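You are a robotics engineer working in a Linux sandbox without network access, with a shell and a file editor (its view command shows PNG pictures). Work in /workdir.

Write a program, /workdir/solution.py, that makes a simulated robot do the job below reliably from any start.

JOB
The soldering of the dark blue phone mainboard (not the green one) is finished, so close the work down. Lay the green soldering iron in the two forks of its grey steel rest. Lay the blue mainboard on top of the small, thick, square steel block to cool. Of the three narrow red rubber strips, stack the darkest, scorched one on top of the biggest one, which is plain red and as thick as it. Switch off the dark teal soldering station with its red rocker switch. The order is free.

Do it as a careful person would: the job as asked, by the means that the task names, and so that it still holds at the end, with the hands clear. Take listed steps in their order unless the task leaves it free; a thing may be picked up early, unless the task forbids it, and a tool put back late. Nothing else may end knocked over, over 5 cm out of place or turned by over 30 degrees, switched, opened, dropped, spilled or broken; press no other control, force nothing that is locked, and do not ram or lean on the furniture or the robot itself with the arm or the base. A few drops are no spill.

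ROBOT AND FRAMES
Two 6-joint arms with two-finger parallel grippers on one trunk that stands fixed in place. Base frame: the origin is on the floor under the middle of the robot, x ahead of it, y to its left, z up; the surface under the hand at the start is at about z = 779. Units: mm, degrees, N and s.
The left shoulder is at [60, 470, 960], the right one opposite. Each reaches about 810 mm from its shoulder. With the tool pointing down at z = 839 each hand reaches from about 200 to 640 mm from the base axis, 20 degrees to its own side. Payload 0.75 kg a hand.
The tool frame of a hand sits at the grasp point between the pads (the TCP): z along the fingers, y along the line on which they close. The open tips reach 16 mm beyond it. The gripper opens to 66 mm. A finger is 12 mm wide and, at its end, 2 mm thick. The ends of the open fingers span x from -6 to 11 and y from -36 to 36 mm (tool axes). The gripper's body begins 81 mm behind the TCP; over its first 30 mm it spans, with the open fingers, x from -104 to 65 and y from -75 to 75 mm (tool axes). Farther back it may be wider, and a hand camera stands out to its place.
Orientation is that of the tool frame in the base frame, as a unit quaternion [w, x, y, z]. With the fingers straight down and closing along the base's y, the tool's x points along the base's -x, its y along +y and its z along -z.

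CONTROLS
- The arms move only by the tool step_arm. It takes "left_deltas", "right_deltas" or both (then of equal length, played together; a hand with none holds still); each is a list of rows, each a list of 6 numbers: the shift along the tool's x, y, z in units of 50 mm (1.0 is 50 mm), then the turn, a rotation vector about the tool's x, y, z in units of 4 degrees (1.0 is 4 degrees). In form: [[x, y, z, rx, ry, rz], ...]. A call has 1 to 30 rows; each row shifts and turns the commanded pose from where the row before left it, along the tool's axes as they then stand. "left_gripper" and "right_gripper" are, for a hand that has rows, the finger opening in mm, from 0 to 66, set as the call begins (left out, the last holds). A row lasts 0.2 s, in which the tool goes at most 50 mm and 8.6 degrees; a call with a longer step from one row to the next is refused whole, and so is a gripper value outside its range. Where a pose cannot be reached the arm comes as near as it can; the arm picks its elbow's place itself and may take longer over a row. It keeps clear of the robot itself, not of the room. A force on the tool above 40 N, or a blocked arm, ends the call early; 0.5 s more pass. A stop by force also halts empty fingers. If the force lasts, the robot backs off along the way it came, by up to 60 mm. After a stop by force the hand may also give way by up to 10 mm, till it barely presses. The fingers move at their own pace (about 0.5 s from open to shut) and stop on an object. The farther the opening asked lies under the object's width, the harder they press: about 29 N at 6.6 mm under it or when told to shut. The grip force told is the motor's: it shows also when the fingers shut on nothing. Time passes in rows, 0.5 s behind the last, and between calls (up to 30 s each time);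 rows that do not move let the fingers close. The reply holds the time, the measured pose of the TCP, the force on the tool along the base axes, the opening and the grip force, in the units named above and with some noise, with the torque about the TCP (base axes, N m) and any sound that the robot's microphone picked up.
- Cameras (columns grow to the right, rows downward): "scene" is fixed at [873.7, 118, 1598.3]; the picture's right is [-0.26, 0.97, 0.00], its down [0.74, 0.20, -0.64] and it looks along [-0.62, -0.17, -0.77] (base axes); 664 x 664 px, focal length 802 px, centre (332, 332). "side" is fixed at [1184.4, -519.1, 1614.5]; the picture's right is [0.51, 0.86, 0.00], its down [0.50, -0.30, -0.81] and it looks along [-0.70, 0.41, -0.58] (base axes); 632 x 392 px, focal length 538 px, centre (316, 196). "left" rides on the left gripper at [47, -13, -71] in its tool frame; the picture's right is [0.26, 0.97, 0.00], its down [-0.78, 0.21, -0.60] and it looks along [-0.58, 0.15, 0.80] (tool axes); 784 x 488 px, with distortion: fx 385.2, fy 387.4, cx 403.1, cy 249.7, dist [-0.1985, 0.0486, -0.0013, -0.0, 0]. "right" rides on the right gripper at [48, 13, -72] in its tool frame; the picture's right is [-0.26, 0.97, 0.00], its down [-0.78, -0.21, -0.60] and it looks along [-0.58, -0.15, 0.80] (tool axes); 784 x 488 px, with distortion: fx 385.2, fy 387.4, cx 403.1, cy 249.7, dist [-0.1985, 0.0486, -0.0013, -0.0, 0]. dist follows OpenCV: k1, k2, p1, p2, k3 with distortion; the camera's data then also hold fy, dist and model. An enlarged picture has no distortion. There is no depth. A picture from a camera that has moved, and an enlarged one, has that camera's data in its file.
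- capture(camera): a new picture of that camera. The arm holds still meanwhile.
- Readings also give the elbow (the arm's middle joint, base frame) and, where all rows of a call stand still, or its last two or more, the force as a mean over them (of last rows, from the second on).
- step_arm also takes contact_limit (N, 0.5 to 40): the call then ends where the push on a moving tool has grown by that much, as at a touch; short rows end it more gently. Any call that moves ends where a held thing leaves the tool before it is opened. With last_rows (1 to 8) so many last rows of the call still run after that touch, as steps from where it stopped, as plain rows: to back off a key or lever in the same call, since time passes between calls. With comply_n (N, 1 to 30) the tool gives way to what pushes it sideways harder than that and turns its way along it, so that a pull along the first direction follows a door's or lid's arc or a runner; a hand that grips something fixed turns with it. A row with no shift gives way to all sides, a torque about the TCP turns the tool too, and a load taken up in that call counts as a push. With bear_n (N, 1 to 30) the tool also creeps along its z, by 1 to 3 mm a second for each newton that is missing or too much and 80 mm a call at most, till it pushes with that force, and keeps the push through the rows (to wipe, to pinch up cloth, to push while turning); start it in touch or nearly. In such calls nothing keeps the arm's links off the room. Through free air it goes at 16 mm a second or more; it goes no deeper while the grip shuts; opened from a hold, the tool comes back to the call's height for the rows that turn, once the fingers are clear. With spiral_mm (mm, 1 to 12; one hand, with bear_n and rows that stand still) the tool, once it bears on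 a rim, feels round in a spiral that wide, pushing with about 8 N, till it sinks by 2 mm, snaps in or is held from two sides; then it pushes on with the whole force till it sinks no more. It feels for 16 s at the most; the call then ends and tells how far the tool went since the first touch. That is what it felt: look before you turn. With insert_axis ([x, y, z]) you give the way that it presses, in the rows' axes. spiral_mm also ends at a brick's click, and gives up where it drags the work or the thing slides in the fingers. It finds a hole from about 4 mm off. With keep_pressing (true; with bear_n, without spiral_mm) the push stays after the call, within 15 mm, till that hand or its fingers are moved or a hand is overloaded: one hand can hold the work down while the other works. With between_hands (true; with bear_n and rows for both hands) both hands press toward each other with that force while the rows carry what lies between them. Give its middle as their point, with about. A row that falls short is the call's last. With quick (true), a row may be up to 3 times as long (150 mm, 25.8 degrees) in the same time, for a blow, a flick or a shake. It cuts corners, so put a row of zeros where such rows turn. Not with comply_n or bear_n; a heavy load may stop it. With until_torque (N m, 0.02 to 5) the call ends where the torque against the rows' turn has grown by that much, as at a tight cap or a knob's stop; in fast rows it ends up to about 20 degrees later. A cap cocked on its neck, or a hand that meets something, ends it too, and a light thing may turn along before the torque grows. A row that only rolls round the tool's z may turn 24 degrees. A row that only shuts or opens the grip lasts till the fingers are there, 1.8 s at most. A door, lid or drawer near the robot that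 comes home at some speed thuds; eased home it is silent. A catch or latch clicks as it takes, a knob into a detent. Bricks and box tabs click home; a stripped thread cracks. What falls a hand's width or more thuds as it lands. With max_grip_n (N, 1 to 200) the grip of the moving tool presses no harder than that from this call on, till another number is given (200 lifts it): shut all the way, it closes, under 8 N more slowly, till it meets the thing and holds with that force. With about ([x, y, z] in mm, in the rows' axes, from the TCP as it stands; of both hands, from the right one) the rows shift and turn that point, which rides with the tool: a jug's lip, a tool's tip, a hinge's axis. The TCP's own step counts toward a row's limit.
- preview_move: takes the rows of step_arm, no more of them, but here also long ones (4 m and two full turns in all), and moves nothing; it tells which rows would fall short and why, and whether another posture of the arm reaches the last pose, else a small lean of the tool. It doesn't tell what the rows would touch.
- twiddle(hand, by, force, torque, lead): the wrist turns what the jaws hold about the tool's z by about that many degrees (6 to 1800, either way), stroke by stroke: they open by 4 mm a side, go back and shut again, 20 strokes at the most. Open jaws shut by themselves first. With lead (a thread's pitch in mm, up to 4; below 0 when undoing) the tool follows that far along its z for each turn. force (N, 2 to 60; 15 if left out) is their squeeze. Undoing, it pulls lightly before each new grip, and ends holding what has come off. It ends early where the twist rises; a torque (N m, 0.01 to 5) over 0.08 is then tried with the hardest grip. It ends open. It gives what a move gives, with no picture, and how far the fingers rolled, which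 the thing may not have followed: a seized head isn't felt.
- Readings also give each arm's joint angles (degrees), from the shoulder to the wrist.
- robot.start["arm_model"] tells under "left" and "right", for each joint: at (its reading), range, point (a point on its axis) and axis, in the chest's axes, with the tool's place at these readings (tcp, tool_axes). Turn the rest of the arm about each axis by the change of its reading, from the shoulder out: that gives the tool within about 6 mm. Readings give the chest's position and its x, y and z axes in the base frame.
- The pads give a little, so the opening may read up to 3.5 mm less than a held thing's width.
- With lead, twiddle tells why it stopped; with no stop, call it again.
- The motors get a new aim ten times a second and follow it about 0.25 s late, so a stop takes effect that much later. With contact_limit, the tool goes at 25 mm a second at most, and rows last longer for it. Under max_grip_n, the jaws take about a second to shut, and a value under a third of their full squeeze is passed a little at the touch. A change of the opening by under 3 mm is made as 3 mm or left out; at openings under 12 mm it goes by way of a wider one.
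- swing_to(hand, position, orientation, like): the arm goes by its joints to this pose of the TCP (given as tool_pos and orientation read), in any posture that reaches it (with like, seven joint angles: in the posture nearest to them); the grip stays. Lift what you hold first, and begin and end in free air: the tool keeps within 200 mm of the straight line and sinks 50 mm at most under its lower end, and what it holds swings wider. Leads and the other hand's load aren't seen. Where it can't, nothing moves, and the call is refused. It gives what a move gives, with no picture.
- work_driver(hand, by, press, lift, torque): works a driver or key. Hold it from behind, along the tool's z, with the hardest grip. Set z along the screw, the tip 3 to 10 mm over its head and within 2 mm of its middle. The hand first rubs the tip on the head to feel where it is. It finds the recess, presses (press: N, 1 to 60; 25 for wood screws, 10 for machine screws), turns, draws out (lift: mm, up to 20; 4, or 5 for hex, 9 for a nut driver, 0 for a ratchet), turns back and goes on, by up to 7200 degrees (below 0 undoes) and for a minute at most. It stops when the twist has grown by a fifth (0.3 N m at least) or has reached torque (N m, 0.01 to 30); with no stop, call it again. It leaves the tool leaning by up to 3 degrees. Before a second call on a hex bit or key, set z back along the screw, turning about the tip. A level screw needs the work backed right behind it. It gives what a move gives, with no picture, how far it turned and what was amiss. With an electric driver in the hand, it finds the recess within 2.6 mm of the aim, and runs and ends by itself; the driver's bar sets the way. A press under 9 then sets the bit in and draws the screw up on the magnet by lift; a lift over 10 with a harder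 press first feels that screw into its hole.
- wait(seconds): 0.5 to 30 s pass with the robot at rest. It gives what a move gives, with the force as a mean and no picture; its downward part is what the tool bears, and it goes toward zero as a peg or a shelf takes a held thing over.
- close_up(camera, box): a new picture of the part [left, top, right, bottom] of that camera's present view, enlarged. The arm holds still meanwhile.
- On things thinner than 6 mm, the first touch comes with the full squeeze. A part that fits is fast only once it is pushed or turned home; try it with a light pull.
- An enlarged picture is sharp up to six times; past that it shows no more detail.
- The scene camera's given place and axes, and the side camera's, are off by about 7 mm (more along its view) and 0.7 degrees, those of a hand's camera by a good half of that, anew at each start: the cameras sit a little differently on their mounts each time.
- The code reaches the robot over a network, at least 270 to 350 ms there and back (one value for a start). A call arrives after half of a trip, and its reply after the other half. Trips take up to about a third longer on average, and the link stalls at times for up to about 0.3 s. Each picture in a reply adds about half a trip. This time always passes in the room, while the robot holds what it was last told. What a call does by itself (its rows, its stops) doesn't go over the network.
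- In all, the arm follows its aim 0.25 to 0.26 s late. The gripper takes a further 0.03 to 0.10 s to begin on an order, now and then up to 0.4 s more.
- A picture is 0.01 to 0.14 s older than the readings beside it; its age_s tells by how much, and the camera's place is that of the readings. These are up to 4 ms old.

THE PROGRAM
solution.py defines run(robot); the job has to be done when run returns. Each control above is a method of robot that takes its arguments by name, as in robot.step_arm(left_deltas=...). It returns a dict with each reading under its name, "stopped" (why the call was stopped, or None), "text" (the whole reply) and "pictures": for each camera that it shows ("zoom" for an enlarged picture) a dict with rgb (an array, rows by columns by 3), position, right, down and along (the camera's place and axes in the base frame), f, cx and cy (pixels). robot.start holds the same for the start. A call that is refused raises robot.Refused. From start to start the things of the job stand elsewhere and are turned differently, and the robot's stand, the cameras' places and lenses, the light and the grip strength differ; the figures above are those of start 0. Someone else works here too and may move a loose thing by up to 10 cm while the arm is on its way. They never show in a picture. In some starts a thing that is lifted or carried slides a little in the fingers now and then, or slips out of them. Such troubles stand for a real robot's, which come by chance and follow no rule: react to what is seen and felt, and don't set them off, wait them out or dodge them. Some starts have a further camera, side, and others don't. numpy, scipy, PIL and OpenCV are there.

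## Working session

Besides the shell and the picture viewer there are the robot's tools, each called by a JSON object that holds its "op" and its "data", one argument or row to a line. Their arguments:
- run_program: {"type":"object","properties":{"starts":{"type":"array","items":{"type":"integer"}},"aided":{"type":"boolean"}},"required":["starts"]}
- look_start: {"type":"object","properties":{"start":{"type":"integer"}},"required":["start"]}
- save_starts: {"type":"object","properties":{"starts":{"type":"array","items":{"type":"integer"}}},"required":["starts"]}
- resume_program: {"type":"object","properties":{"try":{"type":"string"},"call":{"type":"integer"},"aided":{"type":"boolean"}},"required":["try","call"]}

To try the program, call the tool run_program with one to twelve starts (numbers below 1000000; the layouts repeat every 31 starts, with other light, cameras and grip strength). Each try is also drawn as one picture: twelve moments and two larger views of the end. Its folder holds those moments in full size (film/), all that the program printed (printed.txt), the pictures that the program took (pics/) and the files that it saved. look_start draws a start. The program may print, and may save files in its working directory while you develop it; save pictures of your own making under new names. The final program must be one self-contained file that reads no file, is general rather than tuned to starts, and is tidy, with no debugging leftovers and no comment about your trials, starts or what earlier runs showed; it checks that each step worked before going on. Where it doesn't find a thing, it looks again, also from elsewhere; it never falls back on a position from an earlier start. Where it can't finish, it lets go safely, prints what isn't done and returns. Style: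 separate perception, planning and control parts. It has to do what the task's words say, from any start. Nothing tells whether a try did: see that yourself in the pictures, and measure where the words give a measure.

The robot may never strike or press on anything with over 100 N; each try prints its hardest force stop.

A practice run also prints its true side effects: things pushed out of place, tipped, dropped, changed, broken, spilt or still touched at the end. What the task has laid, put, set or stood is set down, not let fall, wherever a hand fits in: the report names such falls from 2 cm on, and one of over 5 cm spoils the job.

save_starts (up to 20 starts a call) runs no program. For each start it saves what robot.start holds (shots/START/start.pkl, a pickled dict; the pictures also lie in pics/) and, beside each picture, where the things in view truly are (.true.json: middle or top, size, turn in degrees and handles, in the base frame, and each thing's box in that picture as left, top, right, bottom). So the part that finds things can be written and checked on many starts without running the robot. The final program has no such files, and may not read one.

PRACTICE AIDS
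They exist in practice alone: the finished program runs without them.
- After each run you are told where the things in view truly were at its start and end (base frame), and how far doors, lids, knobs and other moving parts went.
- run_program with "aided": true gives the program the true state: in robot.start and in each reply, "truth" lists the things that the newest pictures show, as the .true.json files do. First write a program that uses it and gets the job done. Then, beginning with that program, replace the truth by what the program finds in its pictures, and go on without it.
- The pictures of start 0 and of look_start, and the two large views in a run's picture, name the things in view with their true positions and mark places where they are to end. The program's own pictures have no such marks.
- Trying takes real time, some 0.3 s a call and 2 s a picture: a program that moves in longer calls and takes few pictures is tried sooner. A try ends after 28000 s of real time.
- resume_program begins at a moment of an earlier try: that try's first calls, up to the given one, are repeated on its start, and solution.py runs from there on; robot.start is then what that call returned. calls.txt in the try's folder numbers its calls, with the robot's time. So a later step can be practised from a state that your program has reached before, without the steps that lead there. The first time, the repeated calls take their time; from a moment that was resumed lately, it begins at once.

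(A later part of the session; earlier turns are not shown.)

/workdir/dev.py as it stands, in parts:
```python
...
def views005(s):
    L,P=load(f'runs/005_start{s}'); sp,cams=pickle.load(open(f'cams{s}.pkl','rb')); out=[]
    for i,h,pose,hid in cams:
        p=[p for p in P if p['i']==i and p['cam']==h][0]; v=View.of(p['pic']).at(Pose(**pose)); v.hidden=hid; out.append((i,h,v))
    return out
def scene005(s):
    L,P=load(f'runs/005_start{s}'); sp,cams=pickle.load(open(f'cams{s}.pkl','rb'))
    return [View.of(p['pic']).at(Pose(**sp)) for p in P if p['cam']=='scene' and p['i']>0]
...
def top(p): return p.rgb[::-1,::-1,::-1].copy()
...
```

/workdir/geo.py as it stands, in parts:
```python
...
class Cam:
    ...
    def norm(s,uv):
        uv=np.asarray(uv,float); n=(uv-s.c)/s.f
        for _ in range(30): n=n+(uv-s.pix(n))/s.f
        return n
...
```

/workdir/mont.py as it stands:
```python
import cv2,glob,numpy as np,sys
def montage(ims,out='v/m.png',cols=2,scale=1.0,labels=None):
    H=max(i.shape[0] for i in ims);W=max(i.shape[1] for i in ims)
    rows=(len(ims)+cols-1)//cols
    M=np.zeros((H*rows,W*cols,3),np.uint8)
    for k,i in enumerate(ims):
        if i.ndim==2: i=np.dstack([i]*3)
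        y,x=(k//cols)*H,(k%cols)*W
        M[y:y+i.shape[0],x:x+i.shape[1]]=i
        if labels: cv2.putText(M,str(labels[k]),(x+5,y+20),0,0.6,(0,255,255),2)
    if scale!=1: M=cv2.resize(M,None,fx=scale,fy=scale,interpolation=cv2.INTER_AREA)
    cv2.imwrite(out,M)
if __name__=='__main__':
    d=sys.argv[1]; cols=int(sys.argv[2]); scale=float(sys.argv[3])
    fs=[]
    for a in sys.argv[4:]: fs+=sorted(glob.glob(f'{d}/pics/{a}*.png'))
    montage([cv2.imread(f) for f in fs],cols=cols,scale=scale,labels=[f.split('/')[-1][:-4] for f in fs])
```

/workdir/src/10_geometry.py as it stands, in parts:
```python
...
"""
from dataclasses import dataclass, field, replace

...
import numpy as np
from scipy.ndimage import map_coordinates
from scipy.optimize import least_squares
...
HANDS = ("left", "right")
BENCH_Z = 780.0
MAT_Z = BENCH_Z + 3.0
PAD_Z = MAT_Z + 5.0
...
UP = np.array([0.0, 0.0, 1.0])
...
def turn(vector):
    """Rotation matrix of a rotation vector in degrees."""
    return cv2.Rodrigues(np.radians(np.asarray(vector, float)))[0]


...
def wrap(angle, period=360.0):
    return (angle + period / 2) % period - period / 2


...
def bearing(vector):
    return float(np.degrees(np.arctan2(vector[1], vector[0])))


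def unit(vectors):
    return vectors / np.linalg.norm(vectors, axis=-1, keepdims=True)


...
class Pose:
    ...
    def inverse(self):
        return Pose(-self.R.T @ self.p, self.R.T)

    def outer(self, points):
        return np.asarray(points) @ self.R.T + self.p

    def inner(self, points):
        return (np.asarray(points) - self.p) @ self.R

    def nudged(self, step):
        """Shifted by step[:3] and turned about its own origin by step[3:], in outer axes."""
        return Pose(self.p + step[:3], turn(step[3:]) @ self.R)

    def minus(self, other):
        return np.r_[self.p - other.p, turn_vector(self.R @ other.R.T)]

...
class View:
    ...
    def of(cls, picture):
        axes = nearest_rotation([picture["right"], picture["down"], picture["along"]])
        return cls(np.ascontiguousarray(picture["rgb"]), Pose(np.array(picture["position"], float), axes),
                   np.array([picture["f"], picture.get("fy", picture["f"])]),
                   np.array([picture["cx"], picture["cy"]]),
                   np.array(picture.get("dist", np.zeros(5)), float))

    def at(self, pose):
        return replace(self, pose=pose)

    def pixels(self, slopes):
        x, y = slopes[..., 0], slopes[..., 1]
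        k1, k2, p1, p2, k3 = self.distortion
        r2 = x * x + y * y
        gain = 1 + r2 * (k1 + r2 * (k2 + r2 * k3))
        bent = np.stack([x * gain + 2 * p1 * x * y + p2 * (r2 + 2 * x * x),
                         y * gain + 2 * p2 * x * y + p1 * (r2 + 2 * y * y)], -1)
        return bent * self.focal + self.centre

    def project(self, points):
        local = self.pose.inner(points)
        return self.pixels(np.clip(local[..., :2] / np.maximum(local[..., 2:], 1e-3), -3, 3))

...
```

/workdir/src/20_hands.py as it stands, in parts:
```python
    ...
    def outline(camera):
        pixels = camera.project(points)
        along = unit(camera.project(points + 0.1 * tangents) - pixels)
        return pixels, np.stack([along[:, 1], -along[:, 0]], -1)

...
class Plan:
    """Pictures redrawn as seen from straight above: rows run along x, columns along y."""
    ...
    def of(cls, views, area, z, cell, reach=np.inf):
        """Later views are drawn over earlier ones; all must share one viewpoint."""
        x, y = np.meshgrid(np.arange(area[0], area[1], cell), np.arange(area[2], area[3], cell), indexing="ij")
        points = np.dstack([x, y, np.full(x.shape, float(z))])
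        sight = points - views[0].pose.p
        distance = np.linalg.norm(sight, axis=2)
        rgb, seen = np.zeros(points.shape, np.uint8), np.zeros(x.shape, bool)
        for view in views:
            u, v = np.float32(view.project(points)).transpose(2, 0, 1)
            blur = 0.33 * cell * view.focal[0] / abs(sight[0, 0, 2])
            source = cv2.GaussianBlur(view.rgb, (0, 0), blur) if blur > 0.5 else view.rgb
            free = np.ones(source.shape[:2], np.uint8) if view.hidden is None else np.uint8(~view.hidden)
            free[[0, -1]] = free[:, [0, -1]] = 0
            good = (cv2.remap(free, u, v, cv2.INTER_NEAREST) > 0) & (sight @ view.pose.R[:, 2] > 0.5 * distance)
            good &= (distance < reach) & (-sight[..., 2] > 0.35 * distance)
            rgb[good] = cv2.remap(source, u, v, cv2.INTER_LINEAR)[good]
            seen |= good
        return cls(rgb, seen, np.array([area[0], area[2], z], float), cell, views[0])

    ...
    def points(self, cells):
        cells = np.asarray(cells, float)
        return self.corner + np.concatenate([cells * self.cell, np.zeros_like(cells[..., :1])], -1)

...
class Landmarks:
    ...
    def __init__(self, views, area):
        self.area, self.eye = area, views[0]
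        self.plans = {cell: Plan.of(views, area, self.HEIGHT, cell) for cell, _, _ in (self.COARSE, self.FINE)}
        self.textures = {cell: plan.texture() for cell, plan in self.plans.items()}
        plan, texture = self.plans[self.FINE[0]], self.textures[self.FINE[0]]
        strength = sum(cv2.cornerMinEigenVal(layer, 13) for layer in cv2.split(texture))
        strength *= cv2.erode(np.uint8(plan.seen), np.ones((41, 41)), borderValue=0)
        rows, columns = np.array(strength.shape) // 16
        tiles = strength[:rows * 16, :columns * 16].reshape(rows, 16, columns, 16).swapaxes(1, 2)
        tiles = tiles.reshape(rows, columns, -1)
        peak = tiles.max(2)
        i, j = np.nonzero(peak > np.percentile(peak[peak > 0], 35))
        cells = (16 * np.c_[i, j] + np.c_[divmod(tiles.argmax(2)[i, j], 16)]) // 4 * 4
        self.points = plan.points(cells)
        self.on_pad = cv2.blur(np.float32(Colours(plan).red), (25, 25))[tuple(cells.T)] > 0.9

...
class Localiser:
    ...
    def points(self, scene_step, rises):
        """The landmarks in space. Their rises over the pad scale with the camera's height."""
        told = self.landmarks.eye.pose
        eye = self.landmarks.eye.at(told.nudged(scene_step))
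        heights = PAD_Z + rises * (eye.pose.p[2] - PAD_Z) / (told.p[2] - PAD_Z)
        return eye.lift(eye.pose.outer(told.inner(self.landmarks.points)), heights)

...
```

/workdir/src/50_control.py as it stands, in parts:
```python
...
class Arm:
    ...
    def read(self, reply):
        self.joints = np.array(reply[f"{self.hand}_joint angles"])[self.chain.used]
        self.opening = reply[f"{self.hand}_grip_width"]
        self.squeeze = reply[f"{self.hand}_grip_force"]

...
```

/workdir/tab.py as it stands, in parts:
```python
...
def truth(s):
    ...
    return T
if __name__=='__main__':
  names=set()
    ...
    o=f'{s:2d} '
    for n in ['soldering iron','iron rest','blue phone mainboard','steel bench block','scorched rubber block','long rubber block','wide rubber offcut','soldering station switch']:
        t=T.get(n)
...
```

View /workdir/v/m.png

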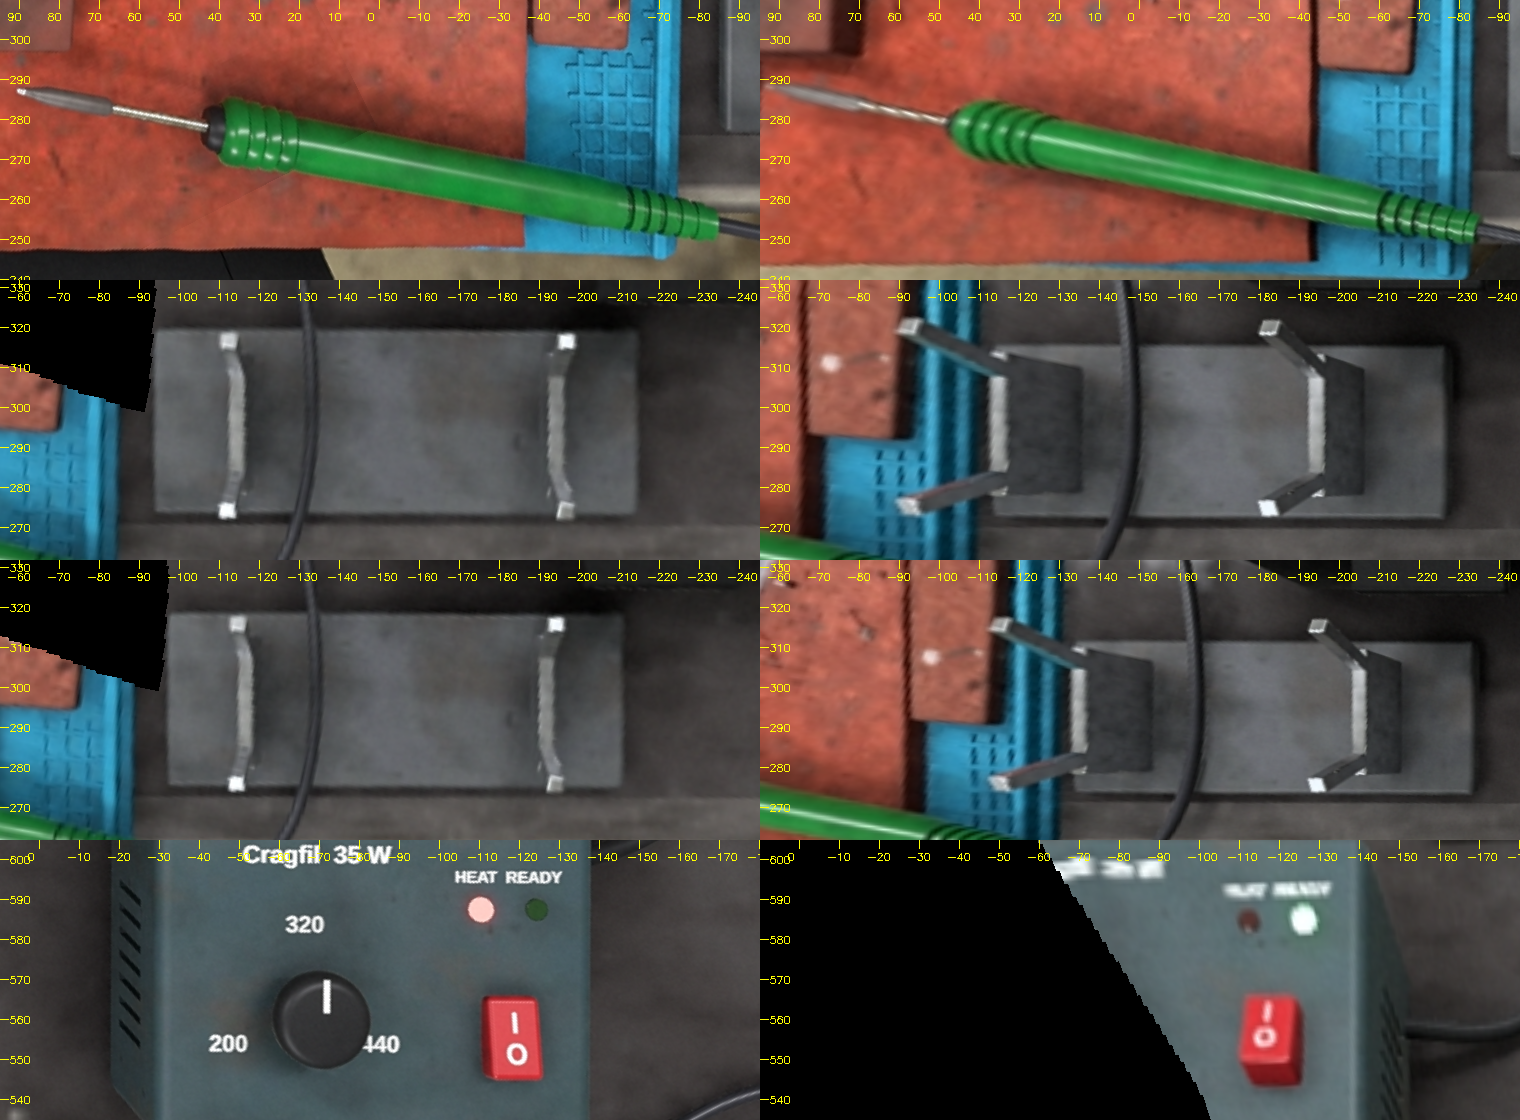

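```bash
cd /workdir && cat > src/30_things.py <<'E'


# ======================================================================================
# Perception: where the things are
# ======================================================================================

def tones(rgb):
    """Brightness, redness and blueness on a log scale, so that shade changes only the first."""
    red, green, blue = np.moveaxis(np.log(np.float32(rgb) + 8), -1, 0)
    return np.stack([(red + green + blue) / 3, red - green, blue - green], -1)


class Colours:
    """For each material, which cells of a plan have its colour."""

    def __init__(self, plan):
        self.tones = tones(plan.rgb)
        light, red, blue = cv2.split(self.tones)
        neutral = (np.abs(red) < 0.17) & (np.abs(blue) < 0.2)
        speckle = plan.smooth(np.abs(light - plan.smooth(light, 2.0)), 4.0)
        self.rubber = (red > 0.2) & (red < 1.15) & (blue < 0.03) & (blue > -0.6 * red - 0.05) & plan.seen
        self.green = (red < -0.2) & (blue < -0.18)
        self.steel = neutral & (speckle < 0.09) & (light > 4.1)
        self.circuit = (red < 0.22) & (red > -0.45) & (blue > -0.15) & (speckle > 0.06)
        self.scarlet = (red > 0.6) & (blue > -0.12)


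def pieces(start, end):
    """The middle part of an edge, cut into short pieces."""
    start, end = np.array(start, float), np.array(end, float)
    count = int(np.clip(round(np.linalg.norm(end - start) / 15), 1, 5))
    stops = np.linspace(start + 0.1 * (end - start), end - 0.1 * (end - start), count + 1)
    return list(zip(stops, stops[1:]))


@dataclass(frozen=True)
class Box:
    """A kind of thing. Its frame has x along its length and the origin in the middle of its top."""
    name: str
    colour: str
    length: float
    width: float
    depth: float                        # from the origin down to where it rests
    base: float                         # the height on which to expect it

    def rim(self):
        corners = np.array([[1, 1, 0], [-1, 1, 0], [-1, -1, 0], [1, -1, 0]]) * [self.length / 2, self.width / 2, 0]
        return list(zip(corners, np.roll(corners, -1, 0)))

    def edges(self, eye):
        """The edges that show from `eye`; the first four are the outline."""
        drop = self.depth * UP
        return self.rim() + [(a - drop, b - drop) for a, b in self.rim()
                             if self.depth > 4.5 and unit(eye - a) @ unit(a + b) > 0.2]


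class Rod(Box):
    """A round handle, with the origin on its axis."""

    def edges(self, eye):
        across = unit(np.cross(eye, [1.0, 0, 0]))
        spread = lambda x, y: np.array([x, 0, 0]) + y * across
        side, end = self.width / 2, self.length / 2
        return [(spread(-0.7 * end, s * side), spread(0.7 * end, s * side)) for s in (-1, 1)] + \
               [(spread(s * end, -3), spread(s * end, 3)) for s in (-1, 1)]


class Rest(Box):
    """A plate with two forks on it."""
    FORK_X, FORK_BED, FORK_TOP = 40.0, 20.0, 36.0

    def edges(self, eye):
        edges = self.rim()
        for x in (-self.FORK_X, self.FORK_X):
            for face in (x - 2, x + 2):
                edges.append(([face, -12, self.FORK_BED], [face, 12, self.FORK_BED]))
            near = x + 2 * np.sign(eye[0] - x)
            edges += [([near, s * 16.5, self.FORK_BED], [near, s * 22, self.FORK_TOP - 1]) for s in (-1, 1)]
        return edges


IRON = Rod("soldering iron", "green", 125, 13.5, 7, PAD_Z)
REST = Rest("iron rest", "steel", 130, 50, 4, BENCH_Z)
BOARD = Box("blue mainboard", "circuit", 60, 41, 2, PAD_Z)
BLOCK = Box("steel block", "steel", 39, 39, 20, MAT_Z)
SCORCHED = Box("scorched strip", "rubber", 98, 26.5, 8, PAD_Z)
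PLAIN = Box("biggest strip", "rubber", 104, 28, 7, MAT_Z)
ROCKER = Box("station's rocker", "scarlet", 20, 13, 4, BENCH_Z + 49)


@dataclass
class Thing:
    kind: Box
    pose: Pose
    fit: float = 0.0                    # how well its edges show, from 0 to 1
    outline: float = 0.0                # the same for the worst side of its outline that is in view
    shown: float = 0.0                  # the share of its edges that is in view

    @property
    def yaw(self):
        return bearing(self.pose.R[:, 0])

    @property
    def tilt(self):
        return float(np.degrees(np.arccos(min(1.0, self.pose.R[2, 2]))))

    def patch(self, views, centre, size, cell=1.0):
        """The pictures redrawn in the thing's own axes, around `centre`."""
        local = [view.at(self.pose.inverse() @ view.pose) for view in views]
        (x, y), (length, width) = centre, size
        return Plan.of(local, [x - length / 2, x + length / 2, y - width / 2, y + width / 2], 0.0, cell)


def candidates(kind, plan, count):
    """The poses at which a rectangle of the kind's size has its colour inside and edges all round."""
    colours = Colours(plan)
    share = np.where(plan.seen, getattr(colours, kind.colour), 0.45).astype(np.float32)
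    smooth = plan.smooth(colours.tones, 0.7 * plan.cell)
    sure = np.float32(cv2.erode(np.uint8(plan.seen), np.ones((3, 3))))
    length, width = (int(round(size / plan.cell)) for size in (kind.length, kind.width))
    span = int(np.hypot(*share.shape))
    found = []
    for yaw in np.arange(0, 90 if kind.length == kind.width else 180, 5.0):
        warp = cv2.getRotationMatrix2D(tuple(np.array(share.shape[::-1]) / 2), -yaw, 1.0)
        warp[:, 2] += (span - np.array(share.shape[::-1])) / 2
        inside, image, seen = (cv2.warpAffine(layer, warp, (span, span)) for layer in (share, smooth, sure))
        sides = 0
        for axis, window, half in ((1, (1, length), width / 2), (0, (width, 1), length / 2)):
            step = (np.roll(image, 1, axis) - np.roll(image, -1, axis)) * seen[..., None]
            strength = np.linalg.norm(cv2.blur(step, window), axis=2)
            edge = strength / (strength + 0.08) + 0.3 * (1 - cv2.blur(seen, window))
            edge = cv2.dilate(edge, np.ones((3, 3)))
            sides = sides + np.sqrt(np.roll(edge, round(half), axis)) + np.sqrt(np.roll(edge, -round(half), axis))
        score = cv2.blur(inside, (width, length)) * (sides / 4) ** 4
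        peaks = np.argwhere((score == cv2.dilate(score, np.ones((9, 9)))) & (score > 0.05))
        cells = np.c_[peaks[:, ::-1], np.ones(len(peaks))] @ cv2.invertAffineTransform(warp).T
        found += zip(score[tuple(peaks.T)], plan.points(cells[:, ::-1]), [yaw] * len(peaks))
    chosen = []
    for _, point, yaw in sorted(found, key=lambda peak: -peak[0]):
        if all(np.linalg.norm(point - other.p) > 0.4 * kind.width for other in chosen):
            chosen.append(Pose(point, turn(yaw * UP)))
        if len(chosen) == count:
            break
    return chosen


class EdgeScan:
    """The steps in colour that one picture shows across each piece of a thing's edges."""
    STRIDE = 0.25

    def __init__(self, kind, pose, view, span):
        eye = view.pose.p
        edges = [pieces(*edge) for edge in kind.edges(pose.inner(eye))]
        self.sides = np.repeat(np.arange(len(edges)), [len(edge) for edge in edges])
        ends = pose.outer(np.concatenate(edges))
        middles = ends.mean(1)
        across = unit(np.cross(ends[:, 1] - ends[:, 0], middles - eye))
        self.motion = np.c_[across, np.radians(np.cross(middles - pose.p, across))]
        self.offsets = np.arange(-span, span + 0.1, self.STRIDE)
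        along = np.linspace(ends[:, 0], ends[:, 1], 14, axis=1)
        pixels = view.project(along[:, None] + self.offsets[:, None, None] * across[:, None, None])
        u, v = np.float32(pixels).reshape(-1, 14, 2).transpose(2, 0, 1)
        shape = pixels.shape[:3]
        free = cv2.remap(view.free(), u, v, cv2.INTER_NEAREST).reshape(shape).mean(2) > 0.9
        profile = tones(cv2.remap(view.rgb, u, v, cv2.INTER_LINEAR)).reshape(shape + (3,)).mean(2)
        blur = max(0.45, 0.8 * np.linalg.norm(pose.p - eye) / view.focal[0]) / self.STRIDE
        strength = 2.5 * blur * np.linalg.norm(gaussian_filter1d(profile, blur, axis=1, order=1), axis=2)
        self.free = minimum_filter1d(free, 7, axis=1)
        crest = (strength == maximum_filter1d(strength, 3, axis=1)) & self.free
        self.crests = crest * strength ** 2 / (strength ** 2 + 0.09 ** 2)

    def evidence(self, steps, softness):
        """For each step of the thing's pose and each piece: how well an edge shows, and if it could."""
        nearness = np.exp(-0.5 * ((self.offsets[:, None] - self.offsets) / softness) ** 2)
        table = (self.crests[:, None] * nearness).max(2)
        index = np.rint((steps @ self.motion.T - self.offsets[0]) / self.STRIDE).astype(int)
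        where = np.arange(len(table)), np.clip(index, 0, len(self.offsets) - 1)
        return table[where] * (index == where[1]), self.free[where]


def refit(thing, view, spread):
    """Lays the thing's edges on the picture's. `spread` is how far its pose may be off, in its own axes."""
    random = np.random.default_rng(0)
    start, pose, spread = thing.pose, thing.pose, np.array(spread, float)
    axes = np.kron(np.eye(2), start.R)
    for width, stages in ((1.0, (2.0, 1.3, 0.9)), (0.2, (0.9, 0.6))):
        scan = EdgeScan(thing.kind, pose, view, 5 + width * 3 * spread[:3].max())
        steps = (random.normal(size=(8000, 6)) * width * spread) @ axes.T
        for softness in stages:
            evidence, free = scan.evidence(steps, softness)
            stray = ((steps + pose.minus(start)) @ axes / np.maximum(spread, 1e-6)) ** 2
            score = np.where(free, evidence, 0.35).sum(1) - 0.15 * stray.sum(1)
            best = steps[np.argsort(-score)[:60]]
            jitter = random.multivariate_normal(np.zeros(6), np.cov(best.T), 2000)
            steps = np.r_[best, best[random.integers(60, size=2000)] + 0.6 * jitter]
        pose = pose.nudged(best[0])
    evidence, free = (table[0] for table in scan.evidence(best[:1], 1.0))
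    sides = [evidence[free & (scan.sides == side)] for side in range(4)]
    return Thing(thing.kind, pose, evidence[free].sum() / max(free.sum(), 1),
                 min([side.mean() for side in sides if len(side)], default=0.0), free.mean())
E
python3 - <<'E'
import re
s=open('/workdir/src/10_geometry.py').read()
s=s.replace("from dataclasses import dataclass, field, replace","from dataclasses import dataclass, replace")
s=s.replace("from scipy.ndimage import map_coordinates","from scipy.ndimage import gaussian_filter1d, map_coordinates, maximum_filter1d, minimum_filter1d")
s=s.replace('''    def pixels(self, slopes):''','''    def free(self):
        """1 where a pixel shows the room, 0 on the robot and along the border."""
        free = np.ones(self.rgb.shape[:2], np.uint8) if self.hidden is None else np.uint8(~self.hidden)
        free[[0, -1]] = free[:, [0, -1]] = 0
        return free

    def pixels(self, slopes):''')
open('/workdir/src/10_geometry.py','w').write(s)
s=open('/workdir/src/20_hands.py').read()
s=s.replace('''            free = np.ones(source.shape[:2], np.uint8) if view.hidden is None else np.uint8(~view.hidden)
            free[[0, -1]] = free[:, [0, -1]] = 0
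            good = (cv2.remap(free, u, v, cv2.INTER_NEAREST) > 0) & (sight @ view.pose.R[:, 2] > 0.5 * distance)
''','''            good = (cv2.remap(view.free(), u, v, cv2.INTER_NEAREST) > 0) & (sight @ view.pose.R[:, 2] > 0.5 * distance)
''').replace("Colours(plan).red","Colours(plan).rubber")
open('/workdir/src/20_hands.py','w').write(s)
E
cat > tdet.py <<'E'
import sys
exec(open('dev.py').read())
from tab import truth
TRUE={IRON:((315.5,-25.5,795),79),REST:((347,-155,784),90),BOARD:((324,135,790),90),BLOCK:((331,217,803),0),SCORCHED:((360.5,125,796),90),PLAIN:((418,225,790),-3.5),ROCKER:((606,-118,833),0)}
def best_view(views,p):
    def q(v):
        u=v.project(p); m=np.minimum(u,np.array(v.rgb.shape[1::-1])-u).min()
        return min(m,60*v.focal[0]/np.linalg.norm(p-v.pose.p))/(v.focal[0]/np.linalg.norm(p-v.pose.p))+1e-3*v.focal[0]
    return max(views,key=q)
def draw(im,t,v,c=(0,255,255)):
    for a,b in t.kind.edges(t.pose.inner(v.pose.p)):
        cv2.polylines(im,[np.int32(v.project(t.pose.outer(np.linspace(a,b,8)))*16)],False,c,1,cv2.LINE_AA,4)
if __name__=='__main__':
  for s in (0,1,2,7,16,27):
    o=np.r_[np.array(truth(s)['soldering iron']['centre'][:2])-[321,3],0]; S=scene005(s); print('start',s)
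    for k,(c,yaw) in TRUE.items():
        t0=time.time(); plan=Plan.of(S,[200,700,-350,350],k.base+k.depth,1.5); C=candidates(k,plan,6); t1=time.time(); out=''
        for p in C:
            t=refit(Thing(k,p),best_view(S,p.p),[2,2,1,0,0,2]); d=t.pose.p-c-o
            hit=np.hypot(*d[:2])<14
            out+=(' [%s %.0f %.2f %.2f]'%(d.round().astype(int),wrap(t.yaw-yaw,90 if k is BLOCK else 180),t.fit,t.outline) if hit else ' %.2f/%.2f'%(t.fit,t.outline))
        print('  %-16s %.1f %.1f'%(k.name,t1-t0,time.time()-t1),out)
E
python3 tdet.py
```

```text
start 0
  soldering iron   1.0 0.1  [[2 1 0] 1 0.78 0.53] 0.74/0.14 0.62/0.05 0.62/0.07 0.66/0.07 0.67/0.23
  iron rest        1.0 0.1  0.31/0.01 [[-2 -1  0] -0 0.79 0.65] 0.13/0.01 0.23/0.05 0.15/0.02 0.16/0.04
  blue mainboard   1.2 0.1  0.66/0.46 0.55/0.21 [[ 2 -1  0] -4 0.85 0.78] 0.65/0.33 0.63/0.36 0.54/0.34
  steel block      0.6 0.1  [[ 2 -1  0] -1 0.89 0.76] 0.61/0.10 0.41/0.02 0.20/0.04 0.40/0.03 0.27/0.03
  scorched strip   1.1 0.1  0.57/0.02 0.83/0.81 [[ 2 -1  0] -2 0.87 0.88] 0.25/0.09 0.37/0.08 0.66/0.17
  biggest strip    1.1 0.1  [[ 2 -2  1] -1 0.91 0.88] 0.74/0.25 0.86/0.43 0.28/0.08 0.89/0.80 0.73/0.30
  station's rocker 1.2 0.1  [[ 0 -4  0] -0 0.97 0.95] [[-4 -1  0] -90 0.56 0.03] 0.72/0.40 0.69/0.41 0.97/0.97 0.51/0.08
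start 1
  soldering iron   1.2 0.1  [[0 1 0] -1 0.72 0.41] 0.59/0.08 0.69/0.11 0.50/0.01 0.54/0.12 0.54/0.09
  iron rest        1.2 0.1  [[0 1 1] 0 0.86 0.78] 0.32/0.08 0.41/0.30 0.38/0.06 0.36/0.04 0.44/0.09
  blue mainboard   1.2 0.1  [[-2  0  0] -2 0.83 0.69] 0.58/0.44 0.60/0.50 0.64/0.32 0.48/0.32 0.61/0.37
  steel block      0.6 0.1  [[-2 -1  0] 0 0.94 0.86] 0.55/0.41 0.57/0.03 0.39/0.24 0.38/0.16 0.49/0.08
  scorched strip   1.0 0.1  0.74/0.06 0.71/0.87 [[-2  0  0] -1 0.79 0.58] 0.44/0.16 0.51/0.08 0.40/0.15
  biggest strip    1.0 0.1  [[-4  1  0] 0 0.95 0.85] 0.79/0.48 0.69/0.74 0.55/0.03 0.54/0.15 0.42/0.13
  station's rocker 1.0 0.1  [[-4  3  0] -0 0.78 0.32] 0.79/0.79 0.64/0.53 0.94/0.91 0.99/0.99 0.96/0.96
start 2
  soldering iron   1.0 0.1  [[1 2 0] 1 0.57 0.06] [[-1 11 -1] -6 0.53 0.00] 0.71/0.09 0.61/0.03 0.55/0.23 0.52/0.01
  iron rest        1.0 0.1  0.33/0.03 [[-2  1  0] 0 0.85 0.82] 0.22/0.04 0.24/0.03 0.33/0.03 0.30/0.02
  blue mainboard   1.1 0.1  0.67/0.48 [[0 1 0] -4 0.79 0.63] 0.50/0.02 0.63/0.20 0.62/0.33 0.54/0.03
  steel block      0.5 0.1  [[1 0 0] 0 0.93 0.85] 0.52/0.01 0.30/0.04 0.34/0.12 0.59/0.12 0.37/0.04
  scorched strip   1.0 0.1  0.58/0.07 0.62/0.05 0.84/0.82 [[0 0 0] -2 0.86 0.78] 0.24/0.04 0.43/0.20
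  biggest strip    1.0 0.1  [[0 0 1] -1 0.91 0.84] 0.77/0.04 0.84/0.61 0.66/0.14 0.29/0.20 0.64/0.15
  station's rocker 1.0 0.0  [[-1 -1  0] 0 0.98 0.95] 0.89/0.81 0.43/0.00 0.89/0.85 0.82/0.54 0.49/0.00
start 7
  soldering iron   1.0 0.1  [[7 3 0] -0 0.66 0.22] [[  3 -11   1] 0 0.54 0.10] 0.66/0.28 0.65/0.06 0.60/0.16 [[  7 -10   0] 6 0.65 0.01]
  iron rest        0.9 0.1  0.33/0.06 0.30/0.09 0.55/0.30 0.46/0.25 0.30/0.04 0.32/0.17
  blue mainboard   0.9 0.1  [[8 1 0] -3 0.93 0.85] 0.65/0.48 0.85/0.53 0.58/0.37 0.47/0.21 0.43/0.04
  steel block      0.5 0.1  [[7 1 0] -0 0.94 0.93] 0.47/0.01 0.28/0.05 0.33/0.05 0.64/0.06 0.42/0.02
  scorched strip   1.0 0.1  0.73/0.05 [[7 1 0] -1 0.85 0.66] 0.80/0.80 0.31/0.06 0.54/0.15 0.82/0.72
  biggest strip    1.0 0.1  [[7 1 1] -1 0.94 0.92] 0.84/0.80 0.72/0.24 0.79/0.65 0.27/0.09 0.25/0.05
  station's rocker 1.0 0.1  [[8 1 0] -0 0.97 0.95] 0.50/0.02 0.49/0.00 0.53/0.00 0.65/0.30 0.61/0.00
start 16
  soldering iron   1.0 0.1  [[-5  2  0] -1 0.55 0.09] 0.61/0.19 0.60/0.27 0.80/0.70 0.66/0.20 0.66/0.39
  iron rest        1.1 0.1  0.44/0.21 [[-3  1  1] 0 0.90 0.85] 0.38/0.10 0.38/0.13 0.42/0.15 0.35/0.06
  blue mainboard   1.0 0.1  [[-5  1  0] -3 0.86 0.72] 0.63/0.02 0.46/0.03 0.45/0.20 0.58/0.17 0.49/0.26
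  steel block      0.6 0.1  [[-6  0  0] 0 0.95 0.95] 0.43/0.02 0.47/0.24 0.41/0.13 0.34/0.03 0.56/0.36
  scorched strip   1.2 0.1  0.55/0.05 0.71/0.81 [[-5  1  0] -1 0.81 0.58] 0.49/0.09 0.52/0.07 0.48/0.28
  biggest strip    1.1 0.1  [[-7  2  0] 0 0.87 0.77] 0.68/0.72 0.70/0.26 0.51/0.04 0.39/0.08 0.58/0.20
  station's rocker 1.0 0.1  [[-8  2  0] -0 0.80 0.48] 0.94/0.93 0.90/0.90 0.96/0.95 0.65/0.00 0.76/0.36
start 27
  soldering iron   1.0 0.1  [[ 5  1 -1] 1 0.88 0.74] 0.78/0.22 [[  3 -13  -1] 2 0.77 0.04] 0.66/0.03 0.63/0.12 0.70/0.32
  iron rest        1.0 0.1  0.33/0.09 0.36/0.01 0.55/0.23 0.50/0.07 [[-13   1   1] -1 0.62 0.37] 0.27/0.26
  blue mainboard   1.0 0.1  0.70/0.01 0.64/0.36 [[-3  0  1] -0 0.85 0.73] 0.68/0.19 0.61/0.55 0.71/0.54
  steel block      0.5 0.1  0.45/0.01 [[ 6 -2  0] 0 0.88 0.88] 0.47/0.02 0.31/0.02 0.31/0.06 0.38/0.28
  scorched strip   1.0 0.1  0.55/0.04 0.84/0.76 0.35/0.07 [[ 4 -1  0] -2 0.87 0.81] 0.36/0.07 0.36/0.06
  biggest strip    1.0 0.1  [[ 3 -1  1] -0 0.91 0.90] 0.40/0.12 0.80/0.31 0.90/0.73 0.38/0.05 0.38/0.11
  station's rocker 1.0 0.1  [[ 6 -1  0] 5 0.96 0.94] 0.90/0.90 0.96/0.95 0.87/0.82 [[-2  2  0] 90 0.64 0.01] 0.53/0.02
```

```bash
cd /workdir && cat > tmask.py <<'E'
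exec(open('dev.py').read())
ims=[]
for s in (0,27,7):
    p=Plan.of(scene005(s),[220,660,-330,330],790,1.5); c=Colours(p); ims.append(top(p))
    f=lambda m:np.uint8(m[::-1,::-1]*255)
    ims.append(np.dstack([f(c.scarlet),f(c.green),f(c.rubber)])); ims.append(np.dstack([f(c.circuit),f(c.steel),f(c.steel)]))
montage(ims,cols=3,scale=1.15)
E
python3 tmask.py
```

```text
(no output)
```

View /workdir/v/m.png

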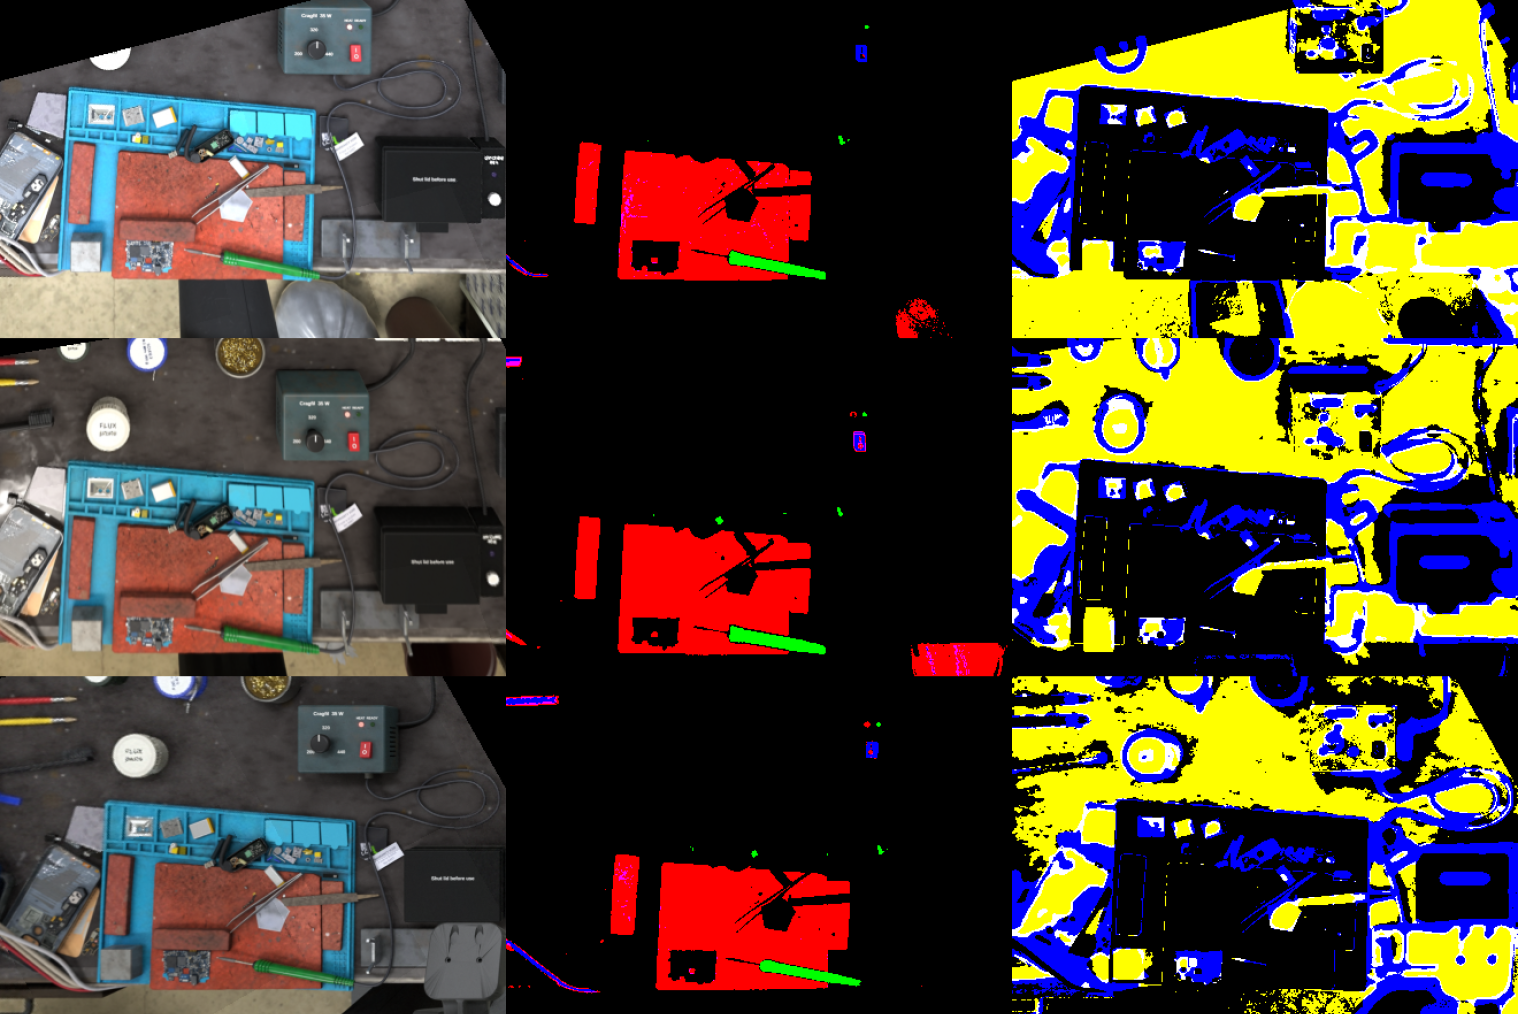

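```bash
cd /workdir && cat >> src/30_things.py <<'E'


def white_balance(views, area):
    """The gains that give the red pad its usual colour in the pictures of one camera."""
    plans = [Plan.of([view], area, PAD_Z, 2.0) for view in views]
    pad = np.concatenate([plan.rgb[Colours(plan).rubber] for plan in plans])
    return np.array([150, 68, 54]) / np.median(pad, 0)
E
cat >> dev.py <<'E'
def bal(v,g): return replace(v,rgb=np.uint8(np.clip(v.rgb*g,0,255)))
def data005(s):
    S=scene005(s); H=views005(s); A=[240,520,-200,280]
    g=white_balance(S[:1],A); G={h:white_balance([v for i,k,v in H if k==h and v.pose.p[2]>955],A) for h in HANDS}
    return [bal(v,g) for v in S],[(i,h,bal(v,G[h])) for i,h,v in H]
E
cat > cstat.py <<'E'
import sys
exec(open('dev.py').read())
from tab import truth
from collections import defaultdict
D=defaultdict(list)
R={'scorched':((360,125,796),(8,44)),'long':((417,225,790),(46,7)),'offcut':((390,-54,788),(40,8)),'pad':((415,120,788),(25,45)),'pad2':((350,20,788),(12,40)),'block':((331,217,803),(14,14)),'board':((325,135,790),(15,25)),'rest':((347,-155,783),(18,55)),'bench':((560,60,780),(25,25)),'bench2':((300,-200,780),(8,60)),'teal':((622,-105,828),(8,20)),'rocker':((606,-118,833),(7,4)),'phone':((400,300,790),(30,20))}
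for s in (0,1,2,7,16,27):
    o=np.r_[np.array(truth(s)['soldering iron']['centre'][:2])-[321,3],0]+{0:[2,-1,0],1:[-2,0,0],2:[0,0,0],7:[7,1,0],16:[-5,1,0],27:[4,-1,0]}[s]
    S,H=data005(s)
    for tag,vs in [('scene',S)]+[(h,[v]) for i,h,v in H]:
        for n,(c,h) in R.items():
            c=c+o; p=Plan.of(vs,[c[0]-h[0],c[0]+h[0],c[1]-h[1],c[1]+h[1]],c[2],1.0,reach=np.inf if tag=='scene' else 380)
            if p.seen.mean()>0.97:
                t=tones(p.rgb); tex=np.sqrt(np.maximum(cv2.cornerMinEigenVal(t[...,0],7),0))
                D[n].append(np.percentile(np.dstack([p.smooth(t,1.5),tex])[p.seen],[15,50,85],axis=0))
for n in R:
    a=np.array(D[n]); print('%-9s n%3d'%(n,len(a)),' | '.join(' '.join('%5.2f..%5.2f'%tuple(np.percentile(a[:,q,c],[2,98])) for q in range(3)) for c in range(3)),'| %.3f..%.3f'%tuple(np.percentile(a[:,1,3],[2,98])))
E
python3 cstat.py
```

```text
scorched  n 67  4.29.. 4.53  4.37.. 4.59  4.44.. 4.70 |  0.45.. 0.49  0.54.. 0.58  0.59.. 0.63 | -0.17..-0.14 -0.15..-0.13 -0.14..-0.12 | 0.012..0.033
long      n 36  4.47.. 4.68  4.53.. 4.71  4.58.. 4.75 |  0.65.. 0.69  0.68.. 0.71  0.70.. 0.73 | -0.17..-0.14 -0.15..-0.13 -0.14..-0.12 | 0.012..0.032
offcut    n 79  4.41.. 4.63  4.49.. 4.72  4.55.. 4.75 |  0.32.. 0.39  0.60.. 0.65  0.64.. 0.68 | -0.21..-0.19 -0.20..-0.17 -0.14..-0.12 | 0.011..0.041
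pad       n 32  4.31.. 4.48  4.37.. 4.53  4.42.. 4.58 |  0.69.. 0.72  0.73.. 0.76  0.77.. 0.80 | -0.24..-0.22 -0.22..-0.20 -0.21..-0.19 | 0.016..0.049
pad2      n101  4.36.. 4.58  4.45.. 4.66  4.50.. 4.72 |  0.72.. 0.76  0.81.. 0.85  0.87.. 0.90 | -0.28..-0.25 -0.24..-0.22 -0.20..-0.18 | 0.013..0.034
block     n 44  4.60.. 5.12  4.71.. 5.17  4.85.. 5.21 |  0.03.. 0.15  0.11.. 0.15  0.12.. 0.17 | -0.07..-0.05 -0.07..-0.03 -0.06..-0.01 | 0.008..0.025
board     n 70  4.02.. 4.41  4.21.. 4.63  4.34.. 4.82 | -0.02.. 0.07  0.04.. 0.11  0.09.. 0.15 | -0.05.. 0.02 -0.01.. 0.05  0.04.. 0.10 | 0.058..0.204
rest      n 34  3.90.. 4.35  4.25.. 4.60  4.44.. 4.76 | -0.03.. 0.12  0.08.. 0.13  0.10.. 0.15 | -0.04..-0.01 -0.02.. 0.01 -0.00.. 0.07 | 0.017..0.029
bench     n 24  4.11.. 4.34  4.17.. 4.60  4.23.. 5.38 |  0.12.. 0.19  0.16.. 0.20  0.16.. 0.20 | -0.06..-0.03 -0.05..-0.02 -0.04.. 0.00 | 0.010..0.029
bench2    n 18  3.43.. 4.49  3.85.. 4.72  4.68.. 5.00 |  0.11.. 0.19  0.13.. 0.25  0.16.. 0.32 | -0.27..-0.09 -0.22..-0.04 -0.11..-0.03 | 0.011..0.032
teal      n 18  3.99.. 4.65  4.03.. 4.69  4.20.. 4.81 | -0.04.. 0.06 -0.01.. 0.17  0.03.. 0.89 | -0.07..-0.00 -0.05.. 0.01 -0.04.. 0.03 | 0.007..0.032
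rocker    n 27  3.81.. 4.70  4.00.. 4.90  4.14.. 5.07 |  0.30.. 0.88  0.42.. 1.24  0.57.. 1.42 | -0.07.. 0.02 -0.06.. 0.05 -0.05.. 0.08 | 0.037..0.214
phone     n 18  3.88.. 4.44  4.50.. 4.92  4.66.. 5.08 |  0.04.. 0.11  0.08.. 0.13  0.12.. 0.15 | -0.06..-0.03 -0.01.. 0.01  0.02.. 0.06 | 0.056..0.104
```

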